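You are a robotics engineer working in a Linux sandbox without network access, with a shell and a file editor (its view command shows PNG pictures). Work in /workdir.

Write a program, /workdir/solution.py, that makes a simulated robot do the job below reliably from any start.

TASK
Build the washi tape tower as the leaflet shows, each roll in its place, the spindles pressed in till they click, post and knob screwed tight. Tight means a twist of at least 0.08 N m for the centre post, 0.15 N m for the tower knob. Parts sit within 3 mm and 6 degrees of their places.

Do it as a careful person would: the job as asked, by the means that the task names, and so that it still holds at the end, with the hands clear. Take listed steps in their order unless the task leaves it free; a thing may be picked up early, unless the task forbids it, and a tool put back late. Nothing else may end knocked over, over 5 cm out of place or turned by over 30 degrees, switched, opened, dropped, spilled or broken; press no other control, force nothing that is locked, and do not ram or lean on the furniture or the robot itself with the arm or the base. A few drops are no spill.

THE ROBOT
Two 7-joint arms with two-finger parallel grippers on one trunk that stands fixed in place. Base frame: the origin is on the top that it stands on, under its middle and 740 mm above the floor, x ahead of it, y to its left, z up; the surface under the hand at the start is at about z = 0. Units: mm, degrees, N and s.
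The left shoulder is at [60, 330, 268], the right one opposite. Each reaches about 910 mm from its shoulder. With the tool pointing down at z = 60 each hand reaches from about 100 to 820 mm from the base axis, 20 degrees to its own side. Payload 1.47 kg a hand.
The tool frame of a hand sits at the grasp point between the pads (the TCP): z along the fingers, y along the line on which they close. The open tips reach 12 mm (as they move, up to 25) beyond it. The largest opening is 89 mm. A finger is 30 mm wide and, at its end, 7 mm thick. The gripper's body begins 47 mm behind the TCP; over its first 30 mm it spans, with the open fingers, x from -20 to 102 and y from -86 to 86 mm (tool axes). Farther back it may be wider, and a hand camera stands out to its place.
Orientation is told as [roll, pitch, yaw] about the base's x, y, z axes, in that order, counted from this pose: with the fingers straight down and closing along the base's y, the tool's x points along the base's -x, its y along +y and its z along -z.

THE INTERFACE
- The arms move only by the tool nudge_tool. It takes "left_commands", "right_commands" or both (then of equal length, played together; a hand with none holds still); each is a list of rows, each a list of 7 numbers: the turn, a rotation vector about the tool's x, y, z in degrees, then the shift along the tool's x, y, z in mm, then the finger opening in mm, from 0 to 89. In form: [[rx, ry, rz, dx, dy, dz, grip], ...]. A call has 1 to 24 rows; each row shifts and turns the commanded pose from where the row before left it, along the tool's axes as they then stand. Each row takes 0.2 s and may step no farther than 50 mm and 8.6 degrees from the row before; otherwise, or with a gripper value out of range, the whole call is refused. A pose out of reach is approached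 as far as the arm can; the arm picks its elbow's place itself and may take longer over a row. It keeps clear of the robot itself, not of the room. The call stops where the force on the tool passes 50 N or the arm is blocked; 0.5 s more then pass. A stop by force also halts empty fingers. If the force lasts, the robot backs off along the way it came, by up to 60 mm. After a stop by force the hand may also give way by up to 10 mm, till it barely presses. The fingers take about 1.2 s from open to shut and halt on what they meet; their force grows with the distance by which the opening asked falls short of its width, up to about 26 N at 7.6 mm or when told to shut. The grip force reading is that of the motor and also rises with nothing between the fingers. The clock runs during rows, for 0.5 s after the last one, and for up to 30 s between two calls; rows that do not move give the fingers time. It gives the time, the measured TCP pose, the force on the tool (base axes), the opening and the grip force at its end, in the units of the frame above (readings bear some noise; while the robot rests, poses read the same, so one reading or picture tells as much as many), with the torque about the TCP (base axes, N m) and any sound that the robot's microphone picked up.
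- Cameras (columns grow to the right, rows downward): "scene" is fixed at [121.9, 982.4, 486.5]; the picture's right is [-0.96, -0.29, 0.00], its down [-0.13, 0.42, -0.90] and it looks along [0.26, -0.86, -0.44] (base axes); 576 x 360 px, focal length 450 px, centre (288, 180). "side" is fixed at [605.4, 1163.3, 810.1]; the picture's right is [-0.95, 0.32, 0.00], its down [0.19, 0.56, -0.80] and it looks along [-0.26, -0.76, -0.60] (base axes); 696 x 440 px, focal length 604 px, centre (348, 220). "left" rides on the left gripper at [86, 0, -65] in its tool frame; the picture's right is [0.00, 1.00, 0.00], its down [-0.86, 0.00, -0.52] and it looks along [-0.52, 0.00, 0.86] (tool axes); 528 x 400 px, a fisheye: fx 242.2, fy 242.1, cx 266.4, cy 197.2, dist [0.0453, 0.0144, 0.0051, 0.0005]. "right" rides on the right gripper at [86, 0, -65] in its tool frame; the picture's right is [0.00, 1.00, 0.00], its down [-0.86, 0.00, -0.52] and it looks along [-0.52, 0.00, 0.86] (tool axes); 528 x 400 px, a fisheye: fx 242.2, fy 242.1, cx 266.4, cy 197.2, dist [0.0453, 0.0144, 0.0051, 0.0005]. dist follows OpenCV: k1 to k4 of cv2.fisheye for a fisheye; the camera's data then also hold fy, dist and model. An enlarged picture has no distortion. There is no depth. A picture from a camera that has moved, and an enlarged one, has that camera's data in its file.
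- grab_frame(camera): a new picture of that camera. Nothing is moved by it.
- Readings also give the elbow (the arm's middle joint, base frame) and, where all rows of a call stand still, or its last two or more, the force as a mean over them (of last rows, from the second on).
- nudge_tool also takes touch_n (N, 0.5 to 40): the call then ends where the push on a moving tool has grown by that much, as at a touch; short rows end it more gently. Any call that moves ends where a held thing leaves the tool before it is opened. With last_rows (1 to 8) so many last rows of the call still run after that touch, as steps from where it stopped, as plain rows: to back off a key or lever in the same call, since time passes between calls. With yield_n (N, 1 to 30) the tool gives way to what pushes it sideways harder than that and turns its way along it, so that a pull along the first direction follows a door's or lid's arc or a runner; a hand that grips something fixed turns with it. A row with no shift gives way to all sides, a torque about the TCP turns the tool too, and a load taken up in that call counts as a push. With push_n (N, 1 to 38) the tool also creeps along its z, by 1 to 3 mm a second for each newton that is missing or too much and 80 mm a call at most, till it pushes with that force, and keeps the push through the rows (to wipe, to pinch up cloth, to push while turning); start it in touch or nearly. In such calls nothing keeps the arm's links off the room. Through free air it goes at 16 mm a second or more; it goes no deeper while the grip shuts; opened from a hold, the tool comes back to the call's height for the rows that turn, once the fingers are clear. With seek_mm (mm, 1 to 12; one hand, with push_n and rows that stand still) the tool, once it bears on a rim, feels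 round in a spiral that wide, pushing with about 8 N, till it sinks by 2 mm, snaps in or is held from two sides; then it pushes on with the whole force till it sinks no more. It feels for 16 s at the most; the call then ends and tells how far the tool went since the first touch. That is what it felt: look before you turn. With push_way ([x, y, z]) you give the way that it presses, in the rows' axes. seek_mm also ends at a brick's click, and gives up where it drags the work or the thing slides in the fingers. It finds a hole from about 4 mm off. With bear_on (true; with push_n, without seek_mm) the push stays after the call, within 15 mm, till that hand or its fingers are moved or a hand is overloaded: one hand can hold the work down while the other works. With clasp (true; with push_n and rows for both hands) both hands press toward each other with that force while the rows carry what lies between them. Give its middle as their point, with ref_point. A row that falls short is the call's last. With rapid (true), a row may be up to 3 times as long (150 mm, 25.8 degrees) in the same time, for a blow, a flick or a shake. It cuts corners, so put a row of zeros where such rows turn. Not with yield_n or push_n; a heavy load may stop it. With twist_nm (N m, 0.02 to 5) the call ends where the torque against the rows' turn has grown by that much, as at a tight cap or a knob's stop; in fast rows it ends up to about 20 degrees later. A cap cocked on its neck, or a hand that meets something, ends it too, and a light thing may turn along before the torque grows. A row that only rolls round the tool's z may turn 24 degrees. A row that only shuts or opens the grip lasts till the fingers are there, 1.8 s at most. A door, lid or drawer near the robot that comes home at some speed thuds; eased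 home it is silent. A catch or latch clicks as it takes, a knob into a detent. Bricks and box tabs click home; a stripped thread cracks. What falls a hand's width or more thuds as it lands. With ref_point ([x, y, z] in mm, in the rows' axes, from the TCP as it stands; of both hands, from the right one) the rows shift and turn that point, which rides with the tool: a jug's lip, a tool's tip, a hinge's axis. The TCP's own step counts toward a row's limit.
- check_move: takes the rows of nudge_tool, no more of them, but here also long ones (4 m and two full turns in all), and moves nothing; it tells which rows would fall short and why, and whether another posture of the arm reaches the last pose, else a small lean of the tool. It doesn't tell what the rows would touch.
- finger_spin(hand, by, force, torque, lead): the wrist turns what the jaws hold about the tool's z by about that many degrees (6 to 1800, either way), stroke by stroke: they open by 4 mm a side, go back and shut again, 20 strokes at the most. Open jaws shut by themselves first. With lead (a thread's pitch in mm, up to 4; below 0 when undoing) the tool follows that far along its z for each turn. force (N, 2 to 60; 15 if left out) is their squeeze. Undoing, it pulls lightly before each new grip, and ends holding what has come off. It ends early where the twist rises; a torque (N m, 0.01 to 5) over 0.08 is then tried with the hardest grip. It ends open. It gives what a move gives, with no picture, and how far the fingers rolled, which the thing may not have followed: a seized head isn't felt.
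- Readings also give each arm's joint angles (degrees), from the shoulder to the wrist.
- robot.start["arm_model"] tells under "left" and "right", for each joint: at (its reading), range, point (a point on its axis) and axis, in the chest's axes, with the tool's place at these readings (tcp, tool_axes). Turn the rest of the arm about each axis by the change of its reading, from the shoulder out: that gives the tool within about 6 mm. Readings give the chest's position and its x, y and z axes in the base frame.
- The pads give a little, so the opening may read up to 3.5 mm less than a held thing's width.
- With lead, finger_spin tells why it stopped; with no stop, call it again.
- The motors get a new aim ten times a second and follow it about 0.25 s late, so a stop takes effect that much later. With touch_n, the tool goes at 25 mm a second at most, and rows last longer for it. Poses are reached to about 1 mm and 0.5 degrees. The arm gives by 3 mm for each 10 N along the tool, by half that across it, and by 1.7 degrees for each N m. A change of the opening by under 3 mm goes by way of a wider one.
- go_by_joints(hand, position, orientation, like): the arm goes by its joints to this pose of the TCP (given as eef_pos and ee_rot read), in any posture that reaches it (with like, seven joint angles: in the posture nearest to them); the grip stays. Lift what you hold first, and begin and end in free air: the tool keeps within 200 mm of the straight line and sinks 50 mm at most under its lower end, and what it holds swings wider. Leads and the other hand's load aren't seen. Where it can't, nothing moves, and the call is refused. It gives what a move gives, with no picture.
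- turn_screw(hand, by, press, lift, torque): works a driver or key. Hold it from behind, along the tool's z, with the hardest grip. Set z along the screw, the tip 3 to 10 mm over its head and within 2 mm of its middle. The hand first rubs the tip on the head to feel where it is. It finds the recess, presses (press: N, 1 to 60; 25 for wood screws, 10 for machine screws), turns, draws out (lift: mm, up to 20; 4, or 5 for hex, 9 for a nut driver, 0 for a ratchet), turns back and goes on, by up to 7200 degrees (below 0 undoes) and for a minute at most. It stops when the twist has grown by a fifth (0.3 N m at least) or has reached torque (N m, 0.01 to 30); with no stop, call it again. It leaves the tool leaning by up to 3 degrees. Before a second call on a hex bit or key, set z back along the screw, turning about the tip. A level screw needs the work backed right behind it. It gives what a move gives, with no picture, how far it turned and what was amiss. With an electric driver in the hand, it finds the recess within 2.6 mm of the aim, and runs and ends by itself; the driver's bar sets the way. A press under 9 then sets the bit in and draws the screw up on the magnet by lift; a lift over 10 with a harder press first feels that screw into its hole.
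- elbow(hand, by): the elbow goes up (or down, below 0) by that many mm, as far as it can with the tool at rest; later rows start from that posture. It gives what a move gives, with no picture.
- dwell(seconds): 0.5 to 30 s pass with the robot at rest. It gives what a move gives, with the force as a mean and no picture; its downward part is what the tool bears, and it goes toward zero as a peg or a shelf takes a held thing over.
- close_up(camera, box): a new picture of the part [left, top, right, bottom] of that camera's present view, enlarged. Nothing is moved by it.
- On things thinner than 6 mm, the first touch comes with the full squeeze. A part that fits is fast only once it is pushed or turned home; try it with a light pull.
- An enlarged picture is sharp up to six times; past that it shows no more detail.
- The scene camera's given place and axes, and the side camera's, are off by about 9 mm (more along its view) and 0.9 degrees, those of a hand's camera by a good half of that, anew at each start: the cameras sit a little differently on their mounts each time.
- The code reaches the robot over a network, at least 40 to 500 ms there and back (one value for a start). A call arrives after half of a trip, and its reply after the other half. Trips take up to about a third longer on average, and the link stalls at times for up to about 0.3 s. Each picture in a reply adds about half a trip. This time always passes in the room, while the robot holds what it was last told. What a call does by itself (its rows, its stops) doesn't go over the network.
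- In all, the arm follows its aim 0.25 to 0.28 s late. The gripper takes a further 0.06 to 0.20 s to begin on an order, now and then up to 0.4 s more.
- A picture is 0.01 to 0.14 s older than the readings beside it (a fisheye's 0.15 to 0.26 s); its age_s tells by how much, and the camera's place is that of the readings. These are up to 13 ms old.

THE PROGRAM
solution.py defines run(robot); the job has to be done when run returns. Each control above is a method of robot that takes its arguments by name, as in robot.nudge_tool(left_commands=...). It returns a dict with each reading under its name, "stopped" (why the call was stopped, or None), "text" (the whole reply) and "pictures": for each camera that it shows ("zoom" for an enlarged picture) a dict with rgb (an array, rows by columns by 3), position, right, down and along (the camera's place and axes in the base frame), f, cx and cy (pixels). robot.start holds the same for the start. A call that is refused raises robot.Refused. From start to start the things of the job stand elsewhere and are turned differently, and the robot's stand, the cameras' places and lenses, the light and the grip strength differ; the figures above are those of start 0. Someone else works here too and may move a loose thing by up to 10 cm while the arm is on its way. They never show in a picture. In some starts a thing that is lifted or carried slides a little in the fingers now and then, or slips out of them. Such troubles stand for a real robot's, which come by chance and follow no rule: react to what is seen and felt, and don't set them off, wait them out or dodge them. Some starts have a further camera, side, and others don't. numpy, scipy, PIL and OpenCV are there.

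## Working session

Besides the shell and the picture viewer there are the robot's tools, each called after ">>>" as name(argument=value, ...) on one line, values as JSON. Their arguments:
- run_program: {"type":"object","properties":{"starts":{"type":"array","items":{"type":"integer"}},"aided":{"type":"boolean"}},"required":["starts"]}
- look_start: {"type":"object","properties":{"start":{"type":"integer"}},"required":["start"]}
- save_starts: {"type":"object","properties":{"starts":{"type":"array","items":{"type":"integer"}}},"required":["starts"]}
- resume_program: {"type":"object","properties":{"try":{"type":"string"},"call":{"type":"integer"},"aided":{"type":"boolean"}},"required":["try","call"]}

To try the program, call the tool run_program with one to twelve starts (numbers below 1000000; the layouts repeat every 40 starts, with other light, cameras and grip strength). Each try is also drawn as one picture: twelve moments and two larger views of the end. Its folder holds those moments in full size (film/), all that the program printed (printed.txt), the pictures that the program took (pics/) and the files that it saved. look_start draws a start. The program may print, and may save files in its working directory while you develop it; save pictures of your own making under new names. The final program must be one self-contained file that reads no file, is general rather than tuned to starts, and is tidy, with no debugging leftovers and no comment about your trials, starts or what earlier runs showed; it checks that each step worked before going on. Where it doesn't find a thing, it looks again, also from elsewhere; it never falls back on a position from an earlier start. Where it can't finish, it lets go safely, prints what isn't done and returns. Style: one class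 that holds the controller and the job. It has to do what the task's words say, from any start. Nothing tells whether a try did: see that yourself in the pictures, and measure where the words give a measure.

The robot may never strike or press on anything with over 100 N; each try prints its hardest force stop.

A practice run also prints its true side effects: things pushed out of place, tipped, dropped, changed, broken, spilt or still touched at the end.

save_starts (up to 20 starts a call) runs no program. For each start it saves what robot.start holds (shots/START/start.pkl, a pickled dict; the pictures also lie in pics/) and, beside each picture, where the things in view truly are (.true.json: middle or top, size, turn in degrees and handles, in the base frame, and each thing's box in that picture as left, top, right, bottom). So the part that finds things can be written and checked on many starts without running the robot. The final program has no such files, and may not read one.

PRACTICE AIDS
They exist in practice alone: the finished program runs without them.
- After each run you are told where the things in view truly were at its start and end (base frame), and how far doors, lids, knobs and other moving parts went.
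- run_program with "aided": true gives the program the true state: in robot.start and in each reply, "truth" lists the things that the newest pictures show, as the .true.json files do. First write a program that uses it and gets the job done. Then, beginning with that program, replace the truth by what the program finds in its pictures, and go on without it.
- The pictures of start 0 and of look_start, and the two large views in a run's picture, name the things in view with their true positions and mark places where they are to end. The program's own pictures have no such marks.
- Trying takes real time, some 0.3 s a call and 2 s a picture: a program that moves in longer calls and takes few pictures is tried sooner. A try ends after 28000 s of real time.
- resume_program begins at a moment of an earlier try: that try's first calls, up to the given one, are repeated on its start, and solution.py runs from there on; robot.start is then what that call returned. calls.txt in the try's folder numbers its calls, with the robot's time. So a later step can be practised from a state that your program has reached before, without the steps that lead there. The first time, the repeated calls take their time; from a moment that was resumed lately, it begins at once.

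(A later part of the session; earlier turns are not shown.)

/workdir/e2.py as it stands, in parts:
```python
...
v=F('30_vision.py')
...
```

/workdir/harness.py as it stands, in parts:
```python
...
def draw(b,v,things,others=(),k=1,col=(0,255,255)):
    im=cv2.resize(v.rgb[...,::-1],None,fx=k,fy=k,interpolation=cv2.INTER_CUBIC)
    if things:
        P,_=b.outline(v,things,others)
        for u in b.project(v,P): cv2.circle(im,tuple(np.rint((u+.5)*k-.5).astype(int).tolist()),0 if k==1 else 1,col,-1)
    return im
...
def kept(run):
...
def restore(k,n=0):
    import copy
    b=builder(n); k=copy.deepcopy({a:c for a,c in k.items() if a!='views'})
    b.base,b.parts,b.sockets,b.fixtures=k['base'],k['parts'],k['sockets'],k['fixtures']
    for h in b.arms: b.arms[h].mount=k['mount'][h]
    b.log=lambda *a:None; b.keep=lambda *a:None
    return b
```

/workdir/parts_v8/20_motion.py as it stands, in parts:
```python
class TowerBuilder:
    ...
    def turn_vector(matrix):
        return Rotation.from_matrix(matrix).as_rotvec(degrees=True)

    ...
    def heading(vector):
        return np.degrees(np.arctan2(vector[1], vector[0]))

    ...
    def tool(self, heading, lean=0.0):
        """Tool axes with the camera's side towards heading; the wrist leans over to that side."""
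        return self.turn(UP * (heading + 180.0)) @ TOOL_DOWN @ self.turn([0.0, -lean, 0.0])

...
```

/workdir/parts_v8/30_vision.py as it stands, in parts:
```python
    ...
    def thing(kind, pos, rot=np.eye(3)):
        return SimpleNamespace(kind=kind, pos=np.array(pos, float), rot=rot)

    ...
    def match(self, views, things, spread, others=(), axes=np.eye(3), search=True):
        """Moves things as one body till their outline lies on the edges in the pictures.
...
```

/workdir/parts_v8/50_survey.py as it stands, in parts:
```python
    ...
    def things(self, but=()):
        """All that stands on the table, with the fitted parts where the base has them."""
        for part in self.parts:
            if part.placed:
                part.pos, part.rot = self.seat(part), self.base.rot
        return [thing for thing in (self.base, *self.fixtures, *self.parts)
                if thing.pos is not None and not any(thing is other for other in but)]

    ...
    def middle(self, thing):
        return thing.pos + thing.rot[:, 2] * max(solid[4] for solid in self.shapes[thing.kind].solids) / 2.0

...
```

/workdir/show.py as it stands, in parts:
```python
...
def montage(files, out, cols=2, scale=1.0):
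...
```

View /workdir/v/m13.png

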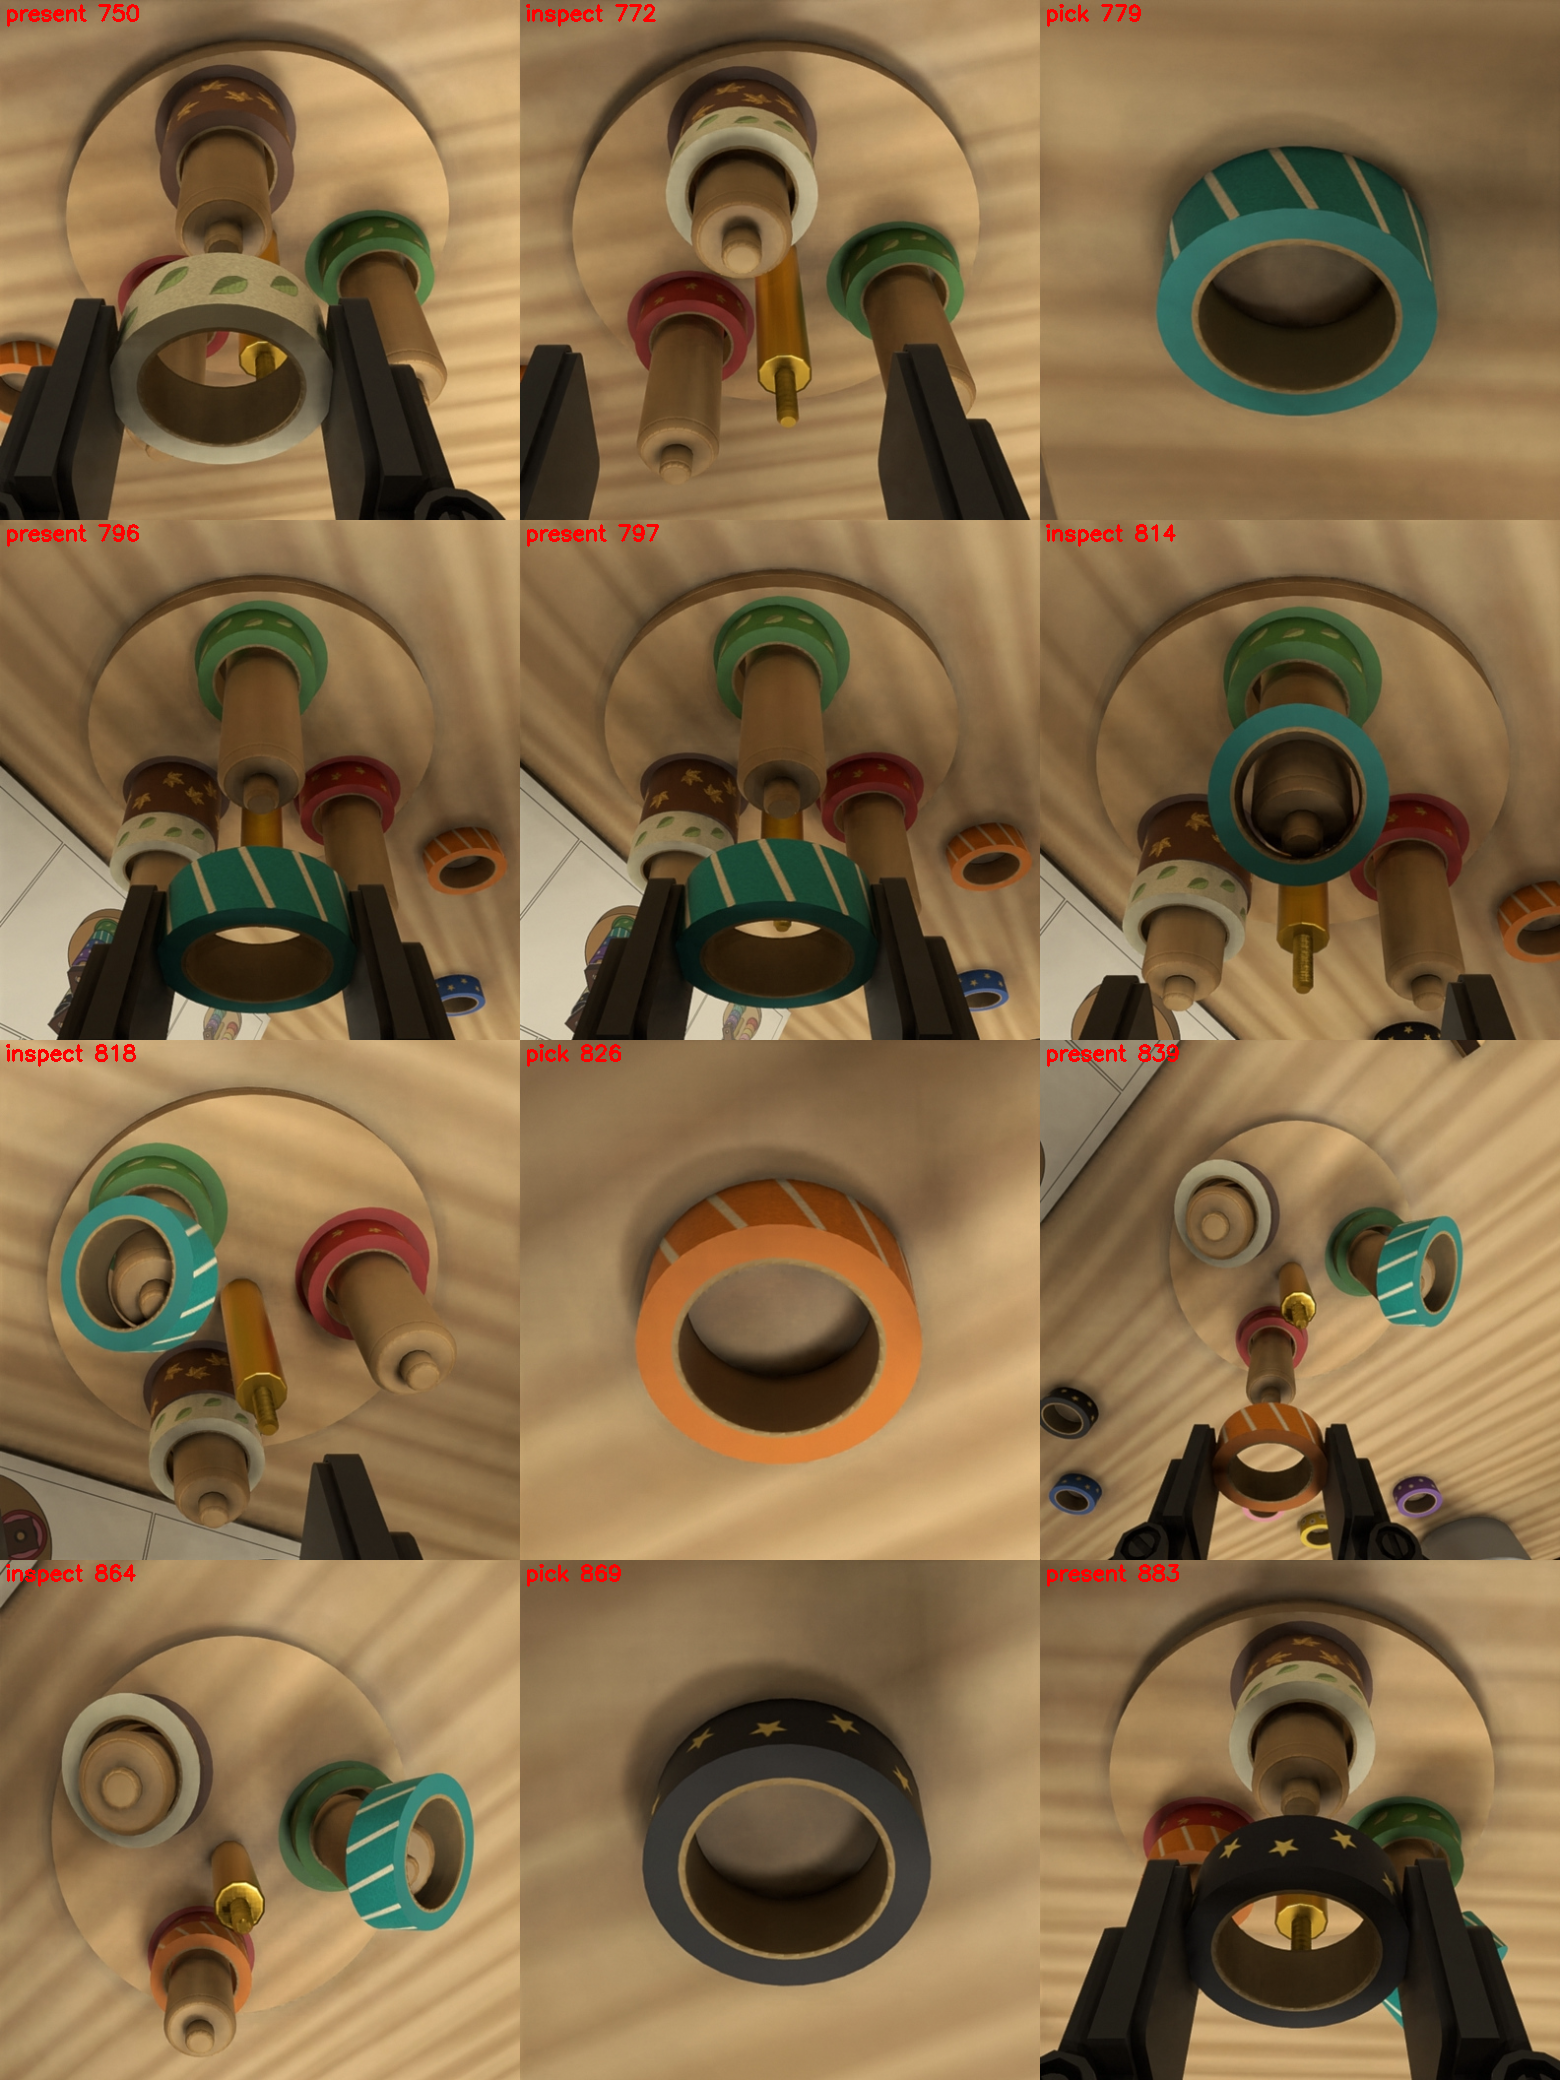

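```bash
cd /workdir && cat harness.py; cat parts/50_survey.py
```

```text
import pickle,glob,json,numpy as np,cv2,time,types,sys
from types import SimpleNamespace
from show import montage
def load():
    src=''.join(open(f).read() for f in sorted(glob.glob('/workdir/parts/*.py')))
    open('/workdir/built.py','w').write(src)
    import importlib,built; importlib.reload(built); return built
S=load()
def builder(n=0):
    return S.TowerBuilder(SimpleNamespace(start=pickle.load(open(f'/workdir/shots/{n if n<28 else 0}/start.pkl','rb'))))
def toview(b,p,hand='left',gap=88.8):
    v=b.view(p.get('hand',hand),p); v.tag=p['tag']; v.gap=gap
    if 'rot' in p:
        from lib0 import rmat
        v.tool=(np.array(p['tcp']),rmat(p['rot']))
    else: v.tool=p['tcp']
    return v
def truth(n):
    T={}
    for f in glob.glob(f'/workdir/shots/{n}/pics/*.true.json'):
        for t in json.load(open(f))['things']: T[(t['name'],tuple(t['centre']))]=t
    return list(T.values())
def draw(b,v,things,others=(),k=1,col=(0,255,255)):
    im=cv2.resize(v.rgb[...,::-1],None,fx=k,fy=k,interpolation=cv2.INTER_CUBIC)
    if things:
        P,_=b.outline(v,things,others)
        for u in b.project(v,P): cv2.circle(im,tuple(np.rint((u+.5)*k-.5).astype(int).tolist()),0 if k==1 else 1,col,-1)
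    return im
def survey(run,n):
    b=builder(n); V,base,mount=pickle.load(open(f'/workdir/runs/{run}_start{n}/views.pkl','rb')); b.arms['left'].mount=mount; b.base=base
    return b,V,truth(n)
SURV=[('014',19),('015',0),('015',1),('015',7),('015',24)]
def kept(run):
    f=open(f'/workdir/runs/{run}/kept.pkl','rb'); out=[]
    while True:
        try: k=pickle.load(f)
        except EOFError: break
        for v in k['views']:
            if v.rgb.ndim<3: v.rgb=cv2.imdecode(v.rgb,1)
        out.append(k)
    return out
def restore(k,n=0):
    import copy
    b=builder(n); k=copy.deepcopy({a:c for a,c in k.items() if a!='views'})
    b.base,b.parts,b.sockets,b.fixtures=k['base'],k['parts'],k['sockets'],k['fixtures']
    for h in b.arms: b.arms[h].mount=k['mount'][h]
    b.log=lambda *a:None; b.keep=lambda *a:None
    return b
    # ------------------------------------------------------------------ finding the parts

    def seat(self, part):
        """Where a part's foot belongs."""
        socket = SOCKETS[self.sockets[part.ring]] if part.ring else np.zeros(3)
        return self.base.pos + self.base.rot @ socket + part.height * UP

    def things(self, but=()):
        """All that stands on the table, with the fitted parts where the base has them."""
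        for part in self.parts:
            if part.placed:
                part.pos, part.rot = self.seat(part), self.base.rot
        return [thing for thing in (self.base, *self.fixtures, *self.parts)
                if thing.pos is not None and not any(thing is other for other in but)]

    def frame(self):
        """The base and the parts that are fixed to it without play."""
        self.things()
        return [self.base] + [part for part in self.parts if part.placed and part.kind in FRAME]

    def viewpoint(self, hand, pos, rot):
        """Travels to a pose, or as near to it as is easy for the arm."""
        for shoulder, far in ((self.arms[self.other(hand)].shoulder, 2000.0), (self.arms[hand].shoulder, 640.0)):
            radius = np.clip(self.flat(pos - shoulder), 290.0, far)
            pos = self.at_height(shoulder + radius * self.ray(self.heading(pos - shoulder)), pos[2])
        roll = self.wrist_angles(hand, pos, rot)[1]
        rot = self.turn(UP * (np.clip(roll, -150.0, 150.0) - roll)) @ rot
        if not self.reachable(hand, pos, rot):
            return False
        self.travel(hand, pos, rot)
        return True

    def tell_rings(self, view, base, built):
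        """Tells the sockets apart by the colours of their rings. Returns False if these are not plain to see."""
        tints = []
        for socket in SOCKETS:
            points = base.pos + self.circle(23.6, 15.0, socket)[:, :3] @ base.rot.T
            points = points[self.visible(view, points, built)]
            if len(points) > 5:
                red, green, _ = np.median(self.sample(view, points[None])[0], 0) + 10.0
                tints.append(np.log(red / green))
        if len(tints) < 3 or np.diff(np.sort(tints)).min() < 0.15:
            return False
        self.sockets = dict(zip(("green", "brown", "red"), np.argsort(tints)))
        return True

    def find_base(self, hand):
        """Looks for the base till one picture shows it clearly."""
        middle = self.heading(self.base.rot[:, 0])
        poses = [(self.turn(UP * (middle + angle)), 0.0) for angle in range(-60, 60, 6)]
        stands = [(330, 120, 90), (330, 330, -90), (330, 0, -90), (330, 480, 90),
                  (330, -100, 90), (330, 600, -90), (400, 200, 0), (400, -100, 0)]
        if self.base.pos is not None:
            stands = [(*(self.base.pos - 40.0 * self.ray(heading))[:2], heading) for heading in (-90, 0, 70)] + stands
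        for x, y, heading in stands:
            if not self.viewpoint(hand, np.array([x, y, 320.0]), self.tool(heading)):
                continue
            base = self.candidates([self.grab(hand)], "base", poses, 1, {})[0]
            view = self.zoom(hand, [base], 15.0)
            built = [self.thing(part.kind, base.pos + base.rot @ socket + part.height * UP)
                     for part in self.parts if part.placed
                     for socket in (SOCKETS if part.ring else np.zeros((1, 3)))]
            quality = self.match([view], [base], [4, 4, 0.5 if self.arms[hand].calibrated else 6, 0, 0, 2], built)
            self.log("base", base.pos, base.score, quality)
            if quality > 0.5 and (self.parts[4].placed or self.tell_rings(view, base, built)):
                self.base.pos, self.base.rot = self.at_height(base.pos, 0.0), base.rot
                return
        raise RuntimeError("the base is not to be seen")

    def calibrate(self, hand):
        """Finds the error of a hand camera's mount from views of the base from all round."""
        arm, views, rows, places = self.arms[hand], [], [], []
        azimuth = self.heading(self.base.pos - arm.shoulder)
        for roll, height, lean in ((-135, 220, 0), (-45, 260, -25), (45, 200, 0), (135, 280, 0),
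                                   (0, 220, -15), (90, 240, 15), (-90, 240, 0)):
            pos = self.at_height(self.base.pos + 30.0 * self.ray(azimuth + roll), height)
            if len(views) == 4 or not self.viewpoint(hand, pos, self.tool(azimuth + roll, lean)):
                continue
            view, seen = self.zoom(hand, [self.base], 15.0), self.thing("base", self.base.pos, self.base.rot)
            others = self.things(but=[self.base])
            if max(self.match([view], [seen], [spread, spread, 5, 0, 0, 2], others) for spread in (8, 3)) > 0.5:
                views.append(view)
                rows.append(np.hstack([view.axes, -np.eye(3)[:, :2]]))
                places.append(seen.pos)
                self.base.rot = seen.rot
        if len(views) < 3:
            raise RuntimeError("the base is not where it was seen")
        solution = np.linalg.lstsq(np.vstack(rows), -np.concatenate(places), rcond=None)[0]
        arm.mount[:3] += solution[:3]
        self.base.pos = self.at_height(solution[3:], 0.0)
        spread = [2, 2, 0, 0, 0, 1, 4, 4, 4, 0.6, 0.6, 0.6]
        quality = self.match(views, [self.base], spread, self.things(but=[self.base]), search=False)
        self.log("calibrated", hand, quality, self.base.pos, arm.mount)
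        if quality < 0.5:
            arm.mount[:] = 0.0
            raise RuntimeError("the views of the base do not agree")
        arm.calibrated = True

    def survey_views(self, shift):
        """Pictures of the whole table round the base, from both directions."""
        views = []
        for x, y, heading in ((90, 330, -70), (-70, 130, -110), (90, -60, -70), (-70, -260, -110), (70, -380, -80),
                              (-90, -230, 80), (90, -50, 70), (-90, 130, 90), (90, 300, 70), (-70, 420, 100)):
            pos = np.array([np.clip(self.base.pos[0], 310.0, 390.0) + x, self.base.pos[1] + y + shift, 300.0])
            if self.viewpoint("left", pos, self.tool(heading + 0.2 * shift)):
                views.append(self.grab("left"))
        return views

    def middle(self, thing):
        return thing.pos + thing.rot[:, 2] * max(solid[4] for solid in self.shapes[thing.kind].solids) / 2.0

    def identify(self, views, centre, reach):
        """Gives each part that is lost, or stood within reach of centre, the upright place that fits it best."""
        loose = [part for part in self.parts if not part.placed and not part.hand
                 and (part.pos is None or self.flat(part.pos - centre) < reach)]
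        x, y = MAP_X[None], MAP_Y[:, None]
        allowed = ((self.bare > 0.35) & (np.hypot(x - self.base.pos[0], y - self.base.pos[1]) > 76.0)
                   & (np.hypot(x - centre[0], y - centre[1]) < reach + 30.0))
        levels, offers, others = {}, [], self.things(but=loose)
        for kind in dict.fromkeys(part.kind for part in loose):
            parts = [part for part in loose if part.kind == kind]
            poses = [(self.turn(UP * angle), IN_HOLDER * (kind == "post"))
                     for angle in range(0, 120 if kind == "plate" else 1, 6)]
            for thing in self.candidates(views, kind, poses, len(parts) + 3, levels, allowed):
                near = self.near(views, thing.pos)
                if thing.score < 0.2 or not near:
                    continue
                spread = [1.5, 1.5, 0, 0, 0, 3 * (kind == "plate")]
                merit = thing.score + self.match(near, [thing], spread, others, search=kind == "plate")
                colour = self.colour(near, thing, others)
                for part in parts:
                    stayed = part.pos is not None and self.flat(part.pos - thing.pos) < 8.0
                    offers.append((merit - 0.08 * self.mismatch(part, colour, np.inf) + 0.05 * stayed, part, thing))
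        for part in loose:
            if part.pos is not None:
                offers.append((0.76, part, self.thing(part.kind, part.pos, part.rot)))
            self.lose(part)
        for merit, part, thing in sorted(offers, key=lambda offer: -offer[0]):
            taken = any(other.pos is not None and not other.placed and self.overlap(thing, other)
                        for other in self.parts)
            if merit > 0.75 and part.pos is None and not taken:
                part.pos, part.rot = thing.pos, thing.rot
                self.log("  found", part.name, part.pos, part.rot[:, 2], merit)

    @staticmethod
    def lose(part):
        if part.pos is not None:
            part.last_seen, part.pos = part.pos, None

    def near(self, views, point):
        return [view for view in views if self.flat(point - view.origin) < 1.1 * view.origin[2]]

    def look_round(self, centre, height, close):
        """Pictures of a place from three sides, enlarged if close."""
        hand, views = self.hand, []
        self.set_grip(hand, OPEN)
        azimuth = self.heading(centre - self.arms[hand].shoulder)
        for roll in sorted((-120.0, 0.0, 120.0), reverse=self.roll(hand) > 0.0):
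            pos = self.at_height(centre + 30.0 * self.ray(azimuth + roll), height)
            if self.viewpoint(hand, *self.keep_back(pos, self.tool(azimuth + roll))):
                views.append(self.zoom(hand, [self.thing("base", centre)]) if close else self.grab(hand))
        return views

    def holes(self, part):
        """The places at which the foot of a part may stick while the part leans."""
        if part.kind == "spindle":
            return self.base.pos + (SOCKETS + 9.0 * UP) @ self.base.rot.T
        return [self.base.pos + 18.0 * UP, self.fixtures[-1].pos + 7.0 * UP] if part.kind == "post" else []

    def novelty(self, views, thing):
        """How much of a thing lies where the views show a change."""
        return self.change_at(views, thing.pos + self.shapes[thing.kind].skin @ thing.rot.T).mean()

    def guesses(self, part, views, centre):
        """The poses near centre in which a part would explain a change, each with whether it leans."""
        guesses, ends_differ = [], part.kind in ("post", "spindle", "knob")
        for tilt, floor, leans in FALLS:
            cover, thing = self.covering(views, part.kind, centre, tilt, floor)
            if cover > 0.3 and (ends_differ or tilt <= 90):
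                guesses.append((thing, leans))
                if ends_differ and 45 < tilt < 135:
                    ends = 2.0 * self.middle(thing) - thing.pos, thing.rot @ np.diag([-1.0, 1.0, -1.0])
                    guesses.append((self.thing(part.kind, *ends), leans))
        for foot, tilt in product(self.holes(part), (7.0, 15.0, 25.0)):
            if self.flat(foot - centre) < 70.0:
                leaning = [self.thing(part.kind, foot, self.turn(tilt * self.ray(way))) for way in range(0, 360, 10)]
                guesses.append((max(leaning, key=lambda thing: self.novelty(views, thing)), True))
        return guesses

    def examine(self, part, views, centre, upright=None):
        """Fits a part to a change near centre on enlarged pictures. Returns the merit and the pose."""
        others, options = self.things(but=[part]), [(0.0, None)]
        guesses = self.guesses(part, views, centre) + ([(upright, False)] if upright else [])
        close = self.look_round(self.at_height(centre, 0.0), 200.0, True) if guesses else []
        self.keep("examine", close, [self.thing("base", centre)] + [thing for thing, _ in guesses])
        for thing, leans in guesses if close else ():
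            spread = np.array([3.0, 3.0, 2.0 * leans, 4.0 * leans, 4.0 * leans, 4.0])
            self.match(views, [thing], spread, others)
            quality = [self.match(close, [thing], share * spread, others) for share in (1.0, 0.6)][-1]
            change = max(self.novelty(views, thing), 0.7 * (thing is upright))
            odd = self.mismatch(part, self.colour(views, thing, others), 3.0)
            if (thing.pos[2] + self.shapes[part.kind].edges[:, :3] @ thing.rot[2]).min() > -2.0:
                options.append((quality + 0.2 * change - 0.02 * np.clip(odd - 2.0, 0.0, 7.0) - 0.04 * leans, thing))
        for merit, thing in sorted(options[1:], key=lambda o: -o[0])[:3]: self.log("  fallen?", part.name, merit, self.middle(thing), thing.rot[:, 2])
        return max(options, key=lambda option: option[0])

    def find_again(self, part, views, centre, reach):
        """Finds the parts round centre anew, and a lost one, however it lies, where something has changed."""
        self.identify(views, centre, reach)
        self.mark_changes(views, self.things(but=[part]))
        grid = np.dstack([*np.meshgrid(MAP_X, MAP_Y), np.full(self.bare.shape, 15.0)])
        changes = cv2.GaussianBlur(self.change_at(views, grid), (0, 0), 6.0) * (self.bare > 0.3)
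        changes *= MAP_X < self.leaflet + 20.0
        places = [] if part.pos is None else [(part.pos, self.thing(part.kind, part.pos, part.rot))]
        while len(places) < 3:
            for place, _ in places:
                changes *= self.flat(grid - place) > 44.0
            if changes.max() < 0.25:
                break
            places.append((grid[np.unravel_index(changes.argmax(), changes.shape)], None))
            self.log("  change", places[-1][0], changes.max())
        least = 0.42
        for place, upright in places:
            merit, thing = self.examine(part, self.near(views, place) or views, place, upright)
            if merit > least:
                least, part.pos, part.rot = merit, thing.pos, thing.rot
            if least > 0.52:
                break

    def overlap(self, first, second):
        widths = [70.0 if thing.kind == "plate" else HANDLING[thing.kind][0] for thing in (first, second)]
        return self.flat(self.middle(first) - self.middle(second)) < 0.45 * sum(widths)

    def survey(self, lost=None):
        """Finds the base and all loose parts, or a lost one; looks again from elsewhere for what it misses."""
        self.set_grip("left", OPEN)
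        self.find_base("left")
        if not self.arms["left"].calibrated:
            self.calibrate("left")
        views = []
        for shift in (0.0, 90.0, -90.0):
            views += self.survey_views(shift)
            self.keep("survey", views)
            if lost:
                self.find_again(lost, views, self.base.pos, 1000.0)
            else:
                self.map_table(views)
                self.identify(views, self.base.pos, 1000.0)
            if all(part.pos is not None for part in ([lost] if lost else self.parts)):
                break
        if not self.first_look:
            self.first_look = views, [self.thing(thing.kind, thing.pos, thing.rot) for thing in self.things()]
            if self.parts[0].pos is not None:
                self.fixtures.append(self.thing("holder", self.at_height(self.parts[0].pos, 0.0)))

    def seek(self, part):
        """Looks for a lost part round the place where it was, on its seat, and all over the table."""
        views, centre = [], part.last_seen
        if centre is not None and self.arms[self.hand].calibrated:
            views = self.look_round(centre, 250.0, False)
        if views:
            if self.flat(centre - self.base.pos) < 150.0:
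                height = self.height_over_seat(part, 0.44, 1)
                part.placed = height is not None
            self.keep("seek", views)
            if not part.placed:
                self.find_again(part, views, centre, 150.0)
        if part.pos is None and not part.placed:
            self.survey(part)
        if part.pos is None and not part.placed:
            part.placed = self.height_over_seat(part, 0.40) is not None
        if part.pos is None and not part.placed:
            raise LookupError(f"the {part.name} is not to be seen anywhere")
```

```bash
cd /workdir && cat parts/60_plan.py; sed -n 95,170p parts/40_scan.py
```

```text
    # ------------------------------------------------------------------ choosing a grasp

    def hand_points(self, gap):
        """Points on the surface of the hand, in the tool frame."""
        clouds = []
        for box in self.hand_boxes(gap):
            spans = [np.linspace(low, high, int((high - low) / 10.0) + 2) for low, high in zip(box[:3], box[3:])]
            grid = np.stack(np.meshgrid(*spans), -1).reshape(-1, 3)
            clouds.append(grid[((grid == box[:3]) | (grid == box[3:])).any(1)])
        return np.vstack(clouds)

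    def clearance(self, points, things):
        """The least room between points and the table, leaflets, wall and things."""
        x, y, z = points.T
        room = min((np.interp(y, MAP_Y, self.boards) + 0.55 * z - x).min() - 4.0, self.leaflet + 185.0 - x.max())
        for thing in things:
            if self.flat(thing.pos - points[0]) > 280.0:
                continue
            for cx, cy, radius, bottom, top in self.shapes[thing.kind].solids:
                upright = thing.rot[2, 2] > 0.9
                for along in [top] if upright else np.linspace(bottom, top, 5):
                    centre = thing.pos + thing.rot @ [cx, cy, along] + (0.0 if upright else radius) * UP
                    room = min(room, np.maximum(self.flat(points - centre) - radius, 4.0 * (z - centre[2])).min())
        return room

    def from_column(self, point):
        """The level way to a point from the nearest of the robot's columns."""
        ways = [self.at_height(point - thing.pos, 0.0) for thing in self.fixtures if thing.kind == "column"]
        return min(ways, key=self.flat)

    def cramped(self, point):
        """Whether a point is so near a column that only wide open fingers are let come to it."""
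        return self.flat(self.from_column(point)) < 120.0

    def hands_over(self, point, nearest=208.0):
        """The hands whose wrist can stand over a point."""
        radii = {hand: self.flat(point - arm.shoulder) for hand, arm in self.arms.items()}
        return [hand for hand in radii if nearest < radii[hand] < 700.0 and radii[self.other(hand)] > 260.0]

    def merit(self, hand, pos, rot, cloud, things):
        """How good a pose is for the hand; below zero it is tight, by so much."""
        wrist, points = pos - WRIST * rot[:, 2], pos + cloud @ rot.T
        radius, roll = self.flat(wrist - self.arms[hand].shoulder), abs(self.wrist_angles(hand, pos, rot)[1])
        if hand not in self.hands_over(wrist) or roll > 160.0:
            return -np.inf
        room = min(self.clearance(points, things), 25.0, 3.0 * points[cloud[:, 2] < -30.0, 2].min() - 15.0) - 3.0
        return min(room, room * (1.0 - roll / 700.0 - max(240.0 - radius, radius - 675.0, 0.0) / 60.0))

    def in_hand(self, part, pos, rot):
        """How a part lies in a hand; a round one counts as turned so that its y is the tool's."""
        held = rot.T @ part.rot
        if part.kind not in ("plate", "base"):
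            held = held @ self.turn(UP * self.heading([held[1, 1], -held[1, 0]]))
        return rot.T @ (part.pos - pos), held

    def grip_pose(self, part, rot, out):
        """Where the TCP stands to grip a part with these tool axes, out from the usual point on its axis."""
        axis, tip = part.rot[:, 2], self.tips(part.width)
        slope = rot[:, 0] @ axis
        touch = np.clip(-16.0 * slope, -8.0, 8.0)
        point = part.pos + axis * (part.depth + (15.5 - abs(touch)) * abs(slope))
        pos = point - rot @ [touch, 0.0, tip]
        if rot[:, 2] @ axis > -0.65:
            point = self.middle(part)
            pos = point - (tip - 8.0) * rot[:, 2]
        floor = max(point[2] - part.width / 2.0, 0.0) if axis[2] < 0.5 else 0.0
        lowest = pos[2] + tip * rot[2, 2] - 15.5 * abs(rot[2, 0])
        return pos + part.rot @ out + max(floor + 2.0 - lowest, 0.0) * UP

    def grips(self, part, lean):
        """The tool axes and offsets with which a part can be gripped at this lean."""
        if part.kind == "plate":
            return [(self.tool(self.heading(part.rot @ socket) + about, lean), 0.6 * socket)
                    for socket in SOCKETS for about in (0.0, 180.0)]
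        if abs(part.rot[2, 2]) > 0.995:
            outward = self.heading(self.from_column(part.pos))
            return [(self.tool(outward + about, lean), np.zeros(3)) for about in range(0, 360, 15)]
        slides = (0.0, -14.0, 14.0, -28.0) if part.kind in ("post", "spindle") and abs(lean) < 40.0 else (0.0,)
        return [(self.tool(self.heading(part.rot[:, 2]) + about, lean), slide * UP)
                for about in (180.0, 0.0) for slide in slides]

    @staticmethod
    def upright(part):
        return part.rot[2, 2] > 0.995

    def seats(self, part):
        """The poses, alike for its shape, in which a part is brought to its seat."""
        return [self.thing(part.kind, self.seat(part) + 3.0 * UP, self.base.rot @ self.turn(UP * angle))
                for angle in range(0, 360, 120 if part.kind == "plate" else 15)]

    def stands(self, part):
        """Upright poses of a part on free spots of the table."""
        return [self.thing(part.kind, spot, self.turn(UP * angle))
                for spot in self.free_spots() for angle in range(0, 360, 30)]

    def beds(self, part):
        """Lying poses of a part on free spots, from which a leaning hand can stand it up."""
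        beds, cloud, things = [], self.hand_points(part.width + 20.0), self.things(but=[part])
        for spot in self.free_spots():
            for angle in self.heading(spot - self.arms["left"].shoulder) + np.array([-130, -100, -70, 70, 100, 130]):
                bed = SimpleNamespace(**vars(part))
                bed.pos, bed.rot = spot + part.width / 2.0 * UP, self.turn(UP * angle) @ LYING
                bed.pos = bed.pos + self.at_height(spot - self.middle(bed), 0.0)
                rot, out = self.grips(bed, -55.0)[0]
                pos = self.grip_pose(bed, rot, out)
                if self.merit("left", pos, rot, cloud, things) > 6.0 and self.reachable("left", pos, rot):
                    beds += [bed, self.thing(part.kind, bed.pos, bed.rot @ self.turn(180.0 * UP))]
        return beds

    def placing(self, hand, part, in_hand, rests, least=-6.0):
        """The best of some poses for a part that lies like this in a hand, with the tool's axes."""
        cloud, things, options = self.hand_points(part.width + 10.0), self.things(but=[part]), []
        for rest in rests:
            rot = rest.rot @ in_hand[1].T
            pos = rest.pos - rot @ in_hand[0]
            if rot[2, 2] > -0.5:
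                continue
            beside = [thing for thing in things if thing is self.base or self.flat(thing.pos - rest.pos) > 5.0]
            in_sight = self.in_sight(pos + rot @ CAMERA_AT, (rest.pos + 12.0 * UP)[None], beside)[0]
            merit = self.merit(hand, pos, rot, cloud, beside)
            options.append((merit if in_sight else min(merit, merit / 2.0), rest, pos, rot))
        for merit, rest, pos, rot in sorted(options, key=lambda option: -option[0])[:4]:
            if merit > least and self.reachable(hand, pos, rot):
                return rest, rot
        return None

    def plan(self, part, rests, leans, tight=False):
        """Chooses a hand, a grip and an opening with which a part can be taken to one of some poses."""
        things, opening = self.things(but=[part]), part.width + (10.0 if tight else 20.0)
        hands = sorted(self.arms, reverse=part.mishaps % 3 == 2)
        if self.cramped(self.middle(part)) and not tight:
            opening = OPEN
        cloud = self.hand_points(opening)
        for least, lean, hand in product((-5.0,) if tight else (9.0, 0.0), leans, hands):
            picks = [(self.grip_pose(part, rot, out), rot, out) for rot, out in self.grips(part, lean)]
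            picks = [(self.merit(hand, *pick[:2], cloud, things), *pick) for pick in picks]
            for merit, pos, rot, out in sorted(picks, key=lambda pick: -pick[0])[:8]:
                if merit <= least:
                    break
                if self.cramped(self.middle(part)) and abs(self.gap(hand) - opening) > 3.0:
                    self.set_grip(hand, opening)
                if (self.reachable(hand, pos, rot)
                        and self.placing(hand, part, self.in_hand(part, pos, rot), rests, least / 3.0)):
                    self.log("plan", part.name, hand, "lean", lean, "heading", self.heading(rot[:, 0]), merit, out, tight)
                    return hand, rot, out, opening
        return None

    def free_spots(self):
        """Places on the bare table, far from all things, from where a part is easily taken."""
        x, y = np.meshgrid(MAP_X[::10], MAP_Y[::10])
        spots = np.dstack([x, y, 0.0 * x])[(self.bare[::10, ::10] > 0.8) & (x < self.leaflet - 60.0)]
        radii = np.array([self.flat(spots - arm.shoulder) for arm in self.arms.values()])
        spots = spots[(radii.min(0) > 260.0) & (radii[0] < 640.0) & (spots[:, 0] > 150.0)
                      & (self.flat(spots - self.base.pos) < 330.0)]
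        wide = ("base", "plate", "column")
        room = np.min([self.flat(spots - self.middle(thing)) - (75.0 if thing.kind in wide else 35.0)
                       for thing in self.things()], 0)
        chosen = []
        for spot in spots[np.argsort(-room)][:max(int((room > 45.0).sum()), 1)]:
            if all(self.flat(spot - other) > 90.0 for other in chosen):
                chosen.append(spot)
        return chosen[:4]

        total = sum(self.level(view, 0.0) for view in views)
        warmth, seen = total[..., 2] / (total[..., 3] + 1e-6), total[..., 3] > 0.05
        reach = np.hypot(MAP_X - self.base.pos[0], MAP_Y[:, None] - self.base.pos[1])
        warmth /= np.median(warmth[seen & (reach < 200.0)])
        wood = (seen & (warmth > 0.6)).astype(np.float32)
        _, labels, stats, _ = cv2.connectedComponentsWithStats((seen & (warmth < 0.6)).astype(np.uint8))
        paper = (labels > 0) & (stats[labels, cv2.CC_STAT_AREA] > 900)
        onset = paper & (np.roll(cv2.blur(wood, (61, 1)), 31, 1) > 0.55) & (MAP_X > self.base.pos[0] + 80.0)
        feet = np.where(onset.any(1), MAP_X[onset.argmax(1)], MAP_X[-1])
        self.leaflet = np.median(feet[np.abs(MAP_Y - self.base.pos[1]) < 150.0])
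        self.boards = minimum_filter1d(np.minimum(median_filter(feet, 15), self.leaflet + 185.0), 9)
        self.bare = cv2.blur(wood, (45, 45)) * (MAP_X < self.boards[:, None])

    def tones(self, view, points, things):
        """For a grid of points, the logarithms of their colours against the wood round them, and weights."""
        eye = self.camera(view)[0]
        weight = np.clip(1.0 - (self.flat(points - eye) / (1.3 * eye[2])) ** 2, 0.0, 1.0)
        weight[weight > 0] *= self.visible(view, points[weight > 0], things)
        weight = cv2.erode(weight * (MAP_X < self.boards[:, None] - 4.0), np.ones((3, 3)))[..., None]
        tones, plain = np.log(self.sample(view, points) + 10.0), weight > 0
        for _ in range(2):
            sums = cv2.blur(np.dstack([tones * plain, plain]), (41, 41))
            local = tones - sums[..., :3] / (sums[..., 3:] + 1e-6)
            plain = plain & (np.linalg.norm(local, axis=2, keepdims=True) < 0.25)
        return local, weight

    def mark_changes(self, views, things):
        """Notes with each view where the table and the base look neither bare nor as they first did."""
        old_views, old_things = self.first_look
        grid = np.dstack([*np.meshgrid(MAP_X, MAP_Y), np.zeros(self.bare.shape)])
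        on_base = self.flat(grid - self.base.pos) < 74.0
        grid[on_base, 2] = 15.0
        old_grid = grid.copy()
        old_grid[on_base] = old_things[0].pos + (grid[on_base] - self.base.pos) @ self.base.rot @ old_things[0].rot.T
        weights, sums, squares = 1e-6, 0.0, 0.0
        for view in old_views:
            tones, weight = self.tones(view, old_grid, old_things)
            weights, sums, squares = weights + weight, sums + weight * tones, squares + weight * tones ** 2
        usual, known = sums / weights, np.minimum(weights[..., 0] / 0.5, 1.0)
        scatter = np.sqrt(np.maximum(squares / weights - usual ** 2, 0.0).sum(2))
        for view in views:
            tones, weight = self.tones(view, grid, things)
            change = np.minimum(np.linalg.norm(tones - usual, axis=2) - scatter, np.linalg.norm(tones, axis=2))
            change = np.clip(change / 0.15 - 0.2, 0.0, 1.0) * known
            view.change = np.dstack([change, np.ones_like(change)]) * weight

    def change_at(self, views, points):
        """How new, from 0 to 1, the views look at these points."""
        total = 0.0
        for view in views:
            eye = self.camera(view)[0]
            slant = (points - eye)[..., :2] / (eye[2] - points[..., 2:])
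            on_base = self.flat(eye[:2] + slant * (eye[2] - 15.0) - self.base.pos[:2]) < 74.0
            cells = (eye[:2] + slant * (eye[2] - 15.0 * on_base[..., None]) - [MAP_X[0], MAP_Y[0]]) / CELL
            cells = np.clip(np.rint(cells).astype(int), 0, [len(MAP_X) - 1, len(MAP_Y) - 1])
            total = total + view.change[cells[..., 1], cells[..., 0]]
        return total[..., 0] / (total[..., 1] + 0.15)

    def covering(self, views, kind, centre, tilt, floor):
        """The pose near centre, with this tilt and over this floor, in which a part covers most of a change."""
        shape, options = self.shapes[kind], []
        edges = shape.edges[:, :3]
        body = np.vstack([shape.skin[::len(shape.skin) // 24 + 1], edges[::len(edges) // 24 + 1]])
        shifts = np.array(list(product(range(-24, 25, 3), range(-24, 25, 3), [0])))
        for heading in range(0, 360 if tilt % 180 or kind == "plate" else 1, 10):
            rot = self.turn(UP * heading) @ self.turn([0.0, tilt, 0.0])
            places = shifts + self.at_height(centre - rot @ body.mean(0), floor - (edges @ rot[2]).min())
            points = places[:, None] + body @ rot.T
            buried = (self.flat(points - self.base.pos) < 71.0) & (points[..., 2] < 11.0)
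            scores = self.change_at(views, points).mean(1) - 3.0 * buried.mean(1)
            options.append((scores.max(), self.thing(kind, places[scores.argmax()], rot)))
        return max(options, key=lambda option: option[0])
```

```bash
cd /workdir && sed -n 55,94p parts/40_scan.py; cat > t30.py <<'E'
from harness import *
K=[k for k in kept('034_start13') if k['tag']=='present' and 790<k['time']<800]
ims=[]
for k in K:
    b=restore(k); v=k['views'][0]
    part=[p for p in b.parts if p.name==k['things'][0].name][0]
    others=b.things(but=[part])
    axes=b.tool(b.heading(v.tool[1][:,1])+90.0)
    res=[]
    for tilt in range(-35,36,7):
        turn=b.turn(tilt*axes[:,1]); mid=b.middle(part)
        seen=b.thing(part.kind, mid+turn@(part.pos-mid), turn@part.rot)
        q=b.match([v],[seen],[2,0.4,2,0.2,3,0],others,axes)
        print(tilt, round(q,3), (axes.T@(seen.pos-part.pos)).round(1), b.turn_vector(axes.T@seen.rot@part.rot.T@axes).round(1))
        res.append((q,seen))
    ims+= [draw(b,v,[part],others,1), draw(b,v,[max(res,key=lambda r:r[0])[1]],others,1)]
montage(ims,'v/t30.png',2,0.8)
E
python3 t30.py
```

```text
                        sides += edge[..., 0] * normal.real + edge[..., 1] * normal.imag
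                        weight += edge[..., 3]
            score = 0.4 * score + 0.6 * sides / weight
        return score

    def candidates(self, views, kind, poses, count, levels, allowed=True):
        """The best places for a thing in any of these poses, each a turn and a height."""
        scores = np.array([self.scan(views, kind, rot, z, levels) for rot, z in poses])
        best, found = scores.max(0) * allowed, []
        for _ in range(count):
            row, column = np.unravel_index(best.argmax(), best.shape)
            rot, z = poses[scores[:, row, column].argmax()]
            found.append(self.thing(kind, [MAP_X[column], MAP_Y[row], z], rot))
            found[-1].score = best[row, column]
            cv2.circle(best, (int(column), int(row)), 10, 0.0, -1)
        return found

    def colour(self, views, thing, others=()):
        """A part's colour against the table round it (brightness, red to green, yellow to blue), or None."""
        shape, tints = self.shapes[thing.kind], []
        for view in views:
            points = thing.pos + shape.skin @ thing.rot.T
            points = points[self.visible(view, points, [thing, *others])]
            ground = self.at_height(thing.pos, 0.0) + self.circle(45.0, 0.0)[:, :3]
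            ground = ground[self.visible(view, ground, [thing, *others])]
            if len(points) > 5 and len(ground) > 20 and self.flat(thing.pos - view.origin) < 1.1 * view.origin[2]:
                own, table = (np.log(np.median(self.sample(view, p[None])[0], 0) + 10.0) for p in (points, ground))
                tints.append(own - table)
        if not tints:
            return None
        red, green, blue = np.median(tints, 0)
        return np.array([(red + green + blue) / 3.0, red - green, (red + green) / 2.0 - blue])

    @staticmethod
    def mismatch(part, colour, unseen):
        """How far a colour is from a part's own; unseen is taken where there is no colour."""
        return unseen if colour is None else np.linalg.norm((colour - COLOURS[part.colour]) / [0.22, 0.06, 0.08])

    def map_table(self, views):
        """Finds the foot of the leaflets and the cells that lie on the table before them."""
-35 0.292 [ 0.7  0.8 -5.1] [  0.  -31.9  -0. ]
-28 0.291 [-1.  -0.1 -2.6] [ -0.  -29.5   0. ]
-21 0.288 [-3.9  0.4 -3.9] [  0.1 -15.4  -0. ]
-14 0.332 [-4.7  0.  -1. ] [ 0.  -9.6 -0. ]
-7 0.559 [ 1.8  0.6 -4.8] [ 0.1 -1.9 -0. ]
0 0.563 [ 2.1  0.6 -5. ] [ 0.1 -1.8 -0. ]
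7 0.566 [ 2.2  0.7 -5. ] [ 0.1 -1.7  0. ]
14 0.273 [ 0.2  0.3 -0.1] [-0.1  7.3 -0. ]
21 0.294 [ 6.4 -0.1  2.4] [ 0.  25.8  0. ]
28 0.282 [5.4 0.2 3. ] [ 0.  25.9 -0. ]
35 0.275 [ 2.6  0.3 -5.7] [-0.  38.8 -0. ]
-35 0.315 [ 0.4 -0.4 -2.8] [ -0.1 -31.9   0. ]
-28 0.31 [ 1.4 -0.4 -4.5] [ -0.1 -33.3   0. ]
-21 0.263 [-3.3 -0.1 -2.8] [  0.  -17.5  -0. ]
-14 0.298 [-2.3  0.1 -3.8] [ 0.  -8.7 -0. ]
-7 0.559 [ 4.7  0.2 -5.4] [ 0.1 -2.4 -0. ]
0 0.565 [ 4.9  0.2 -5.5] [ 0.1 -2.3 -0. ]
7 0.372 [-1.1 -0.1 -3.8] [ 0.   1.6 -0. ]
14 0.282 [ 2.2 -0.1 -1. ] [-0.1  4.4 -0. ]
21 0.307 [5.  0.  4.2] [-0.  25.2 -0. ]
28 0.284 [ 8.2 -0.1  2.4] [-0.  25.3 -0. ]
35 0.337 [-0.7  0.1 -4. ] [ 0.  38.4  0. ]
```

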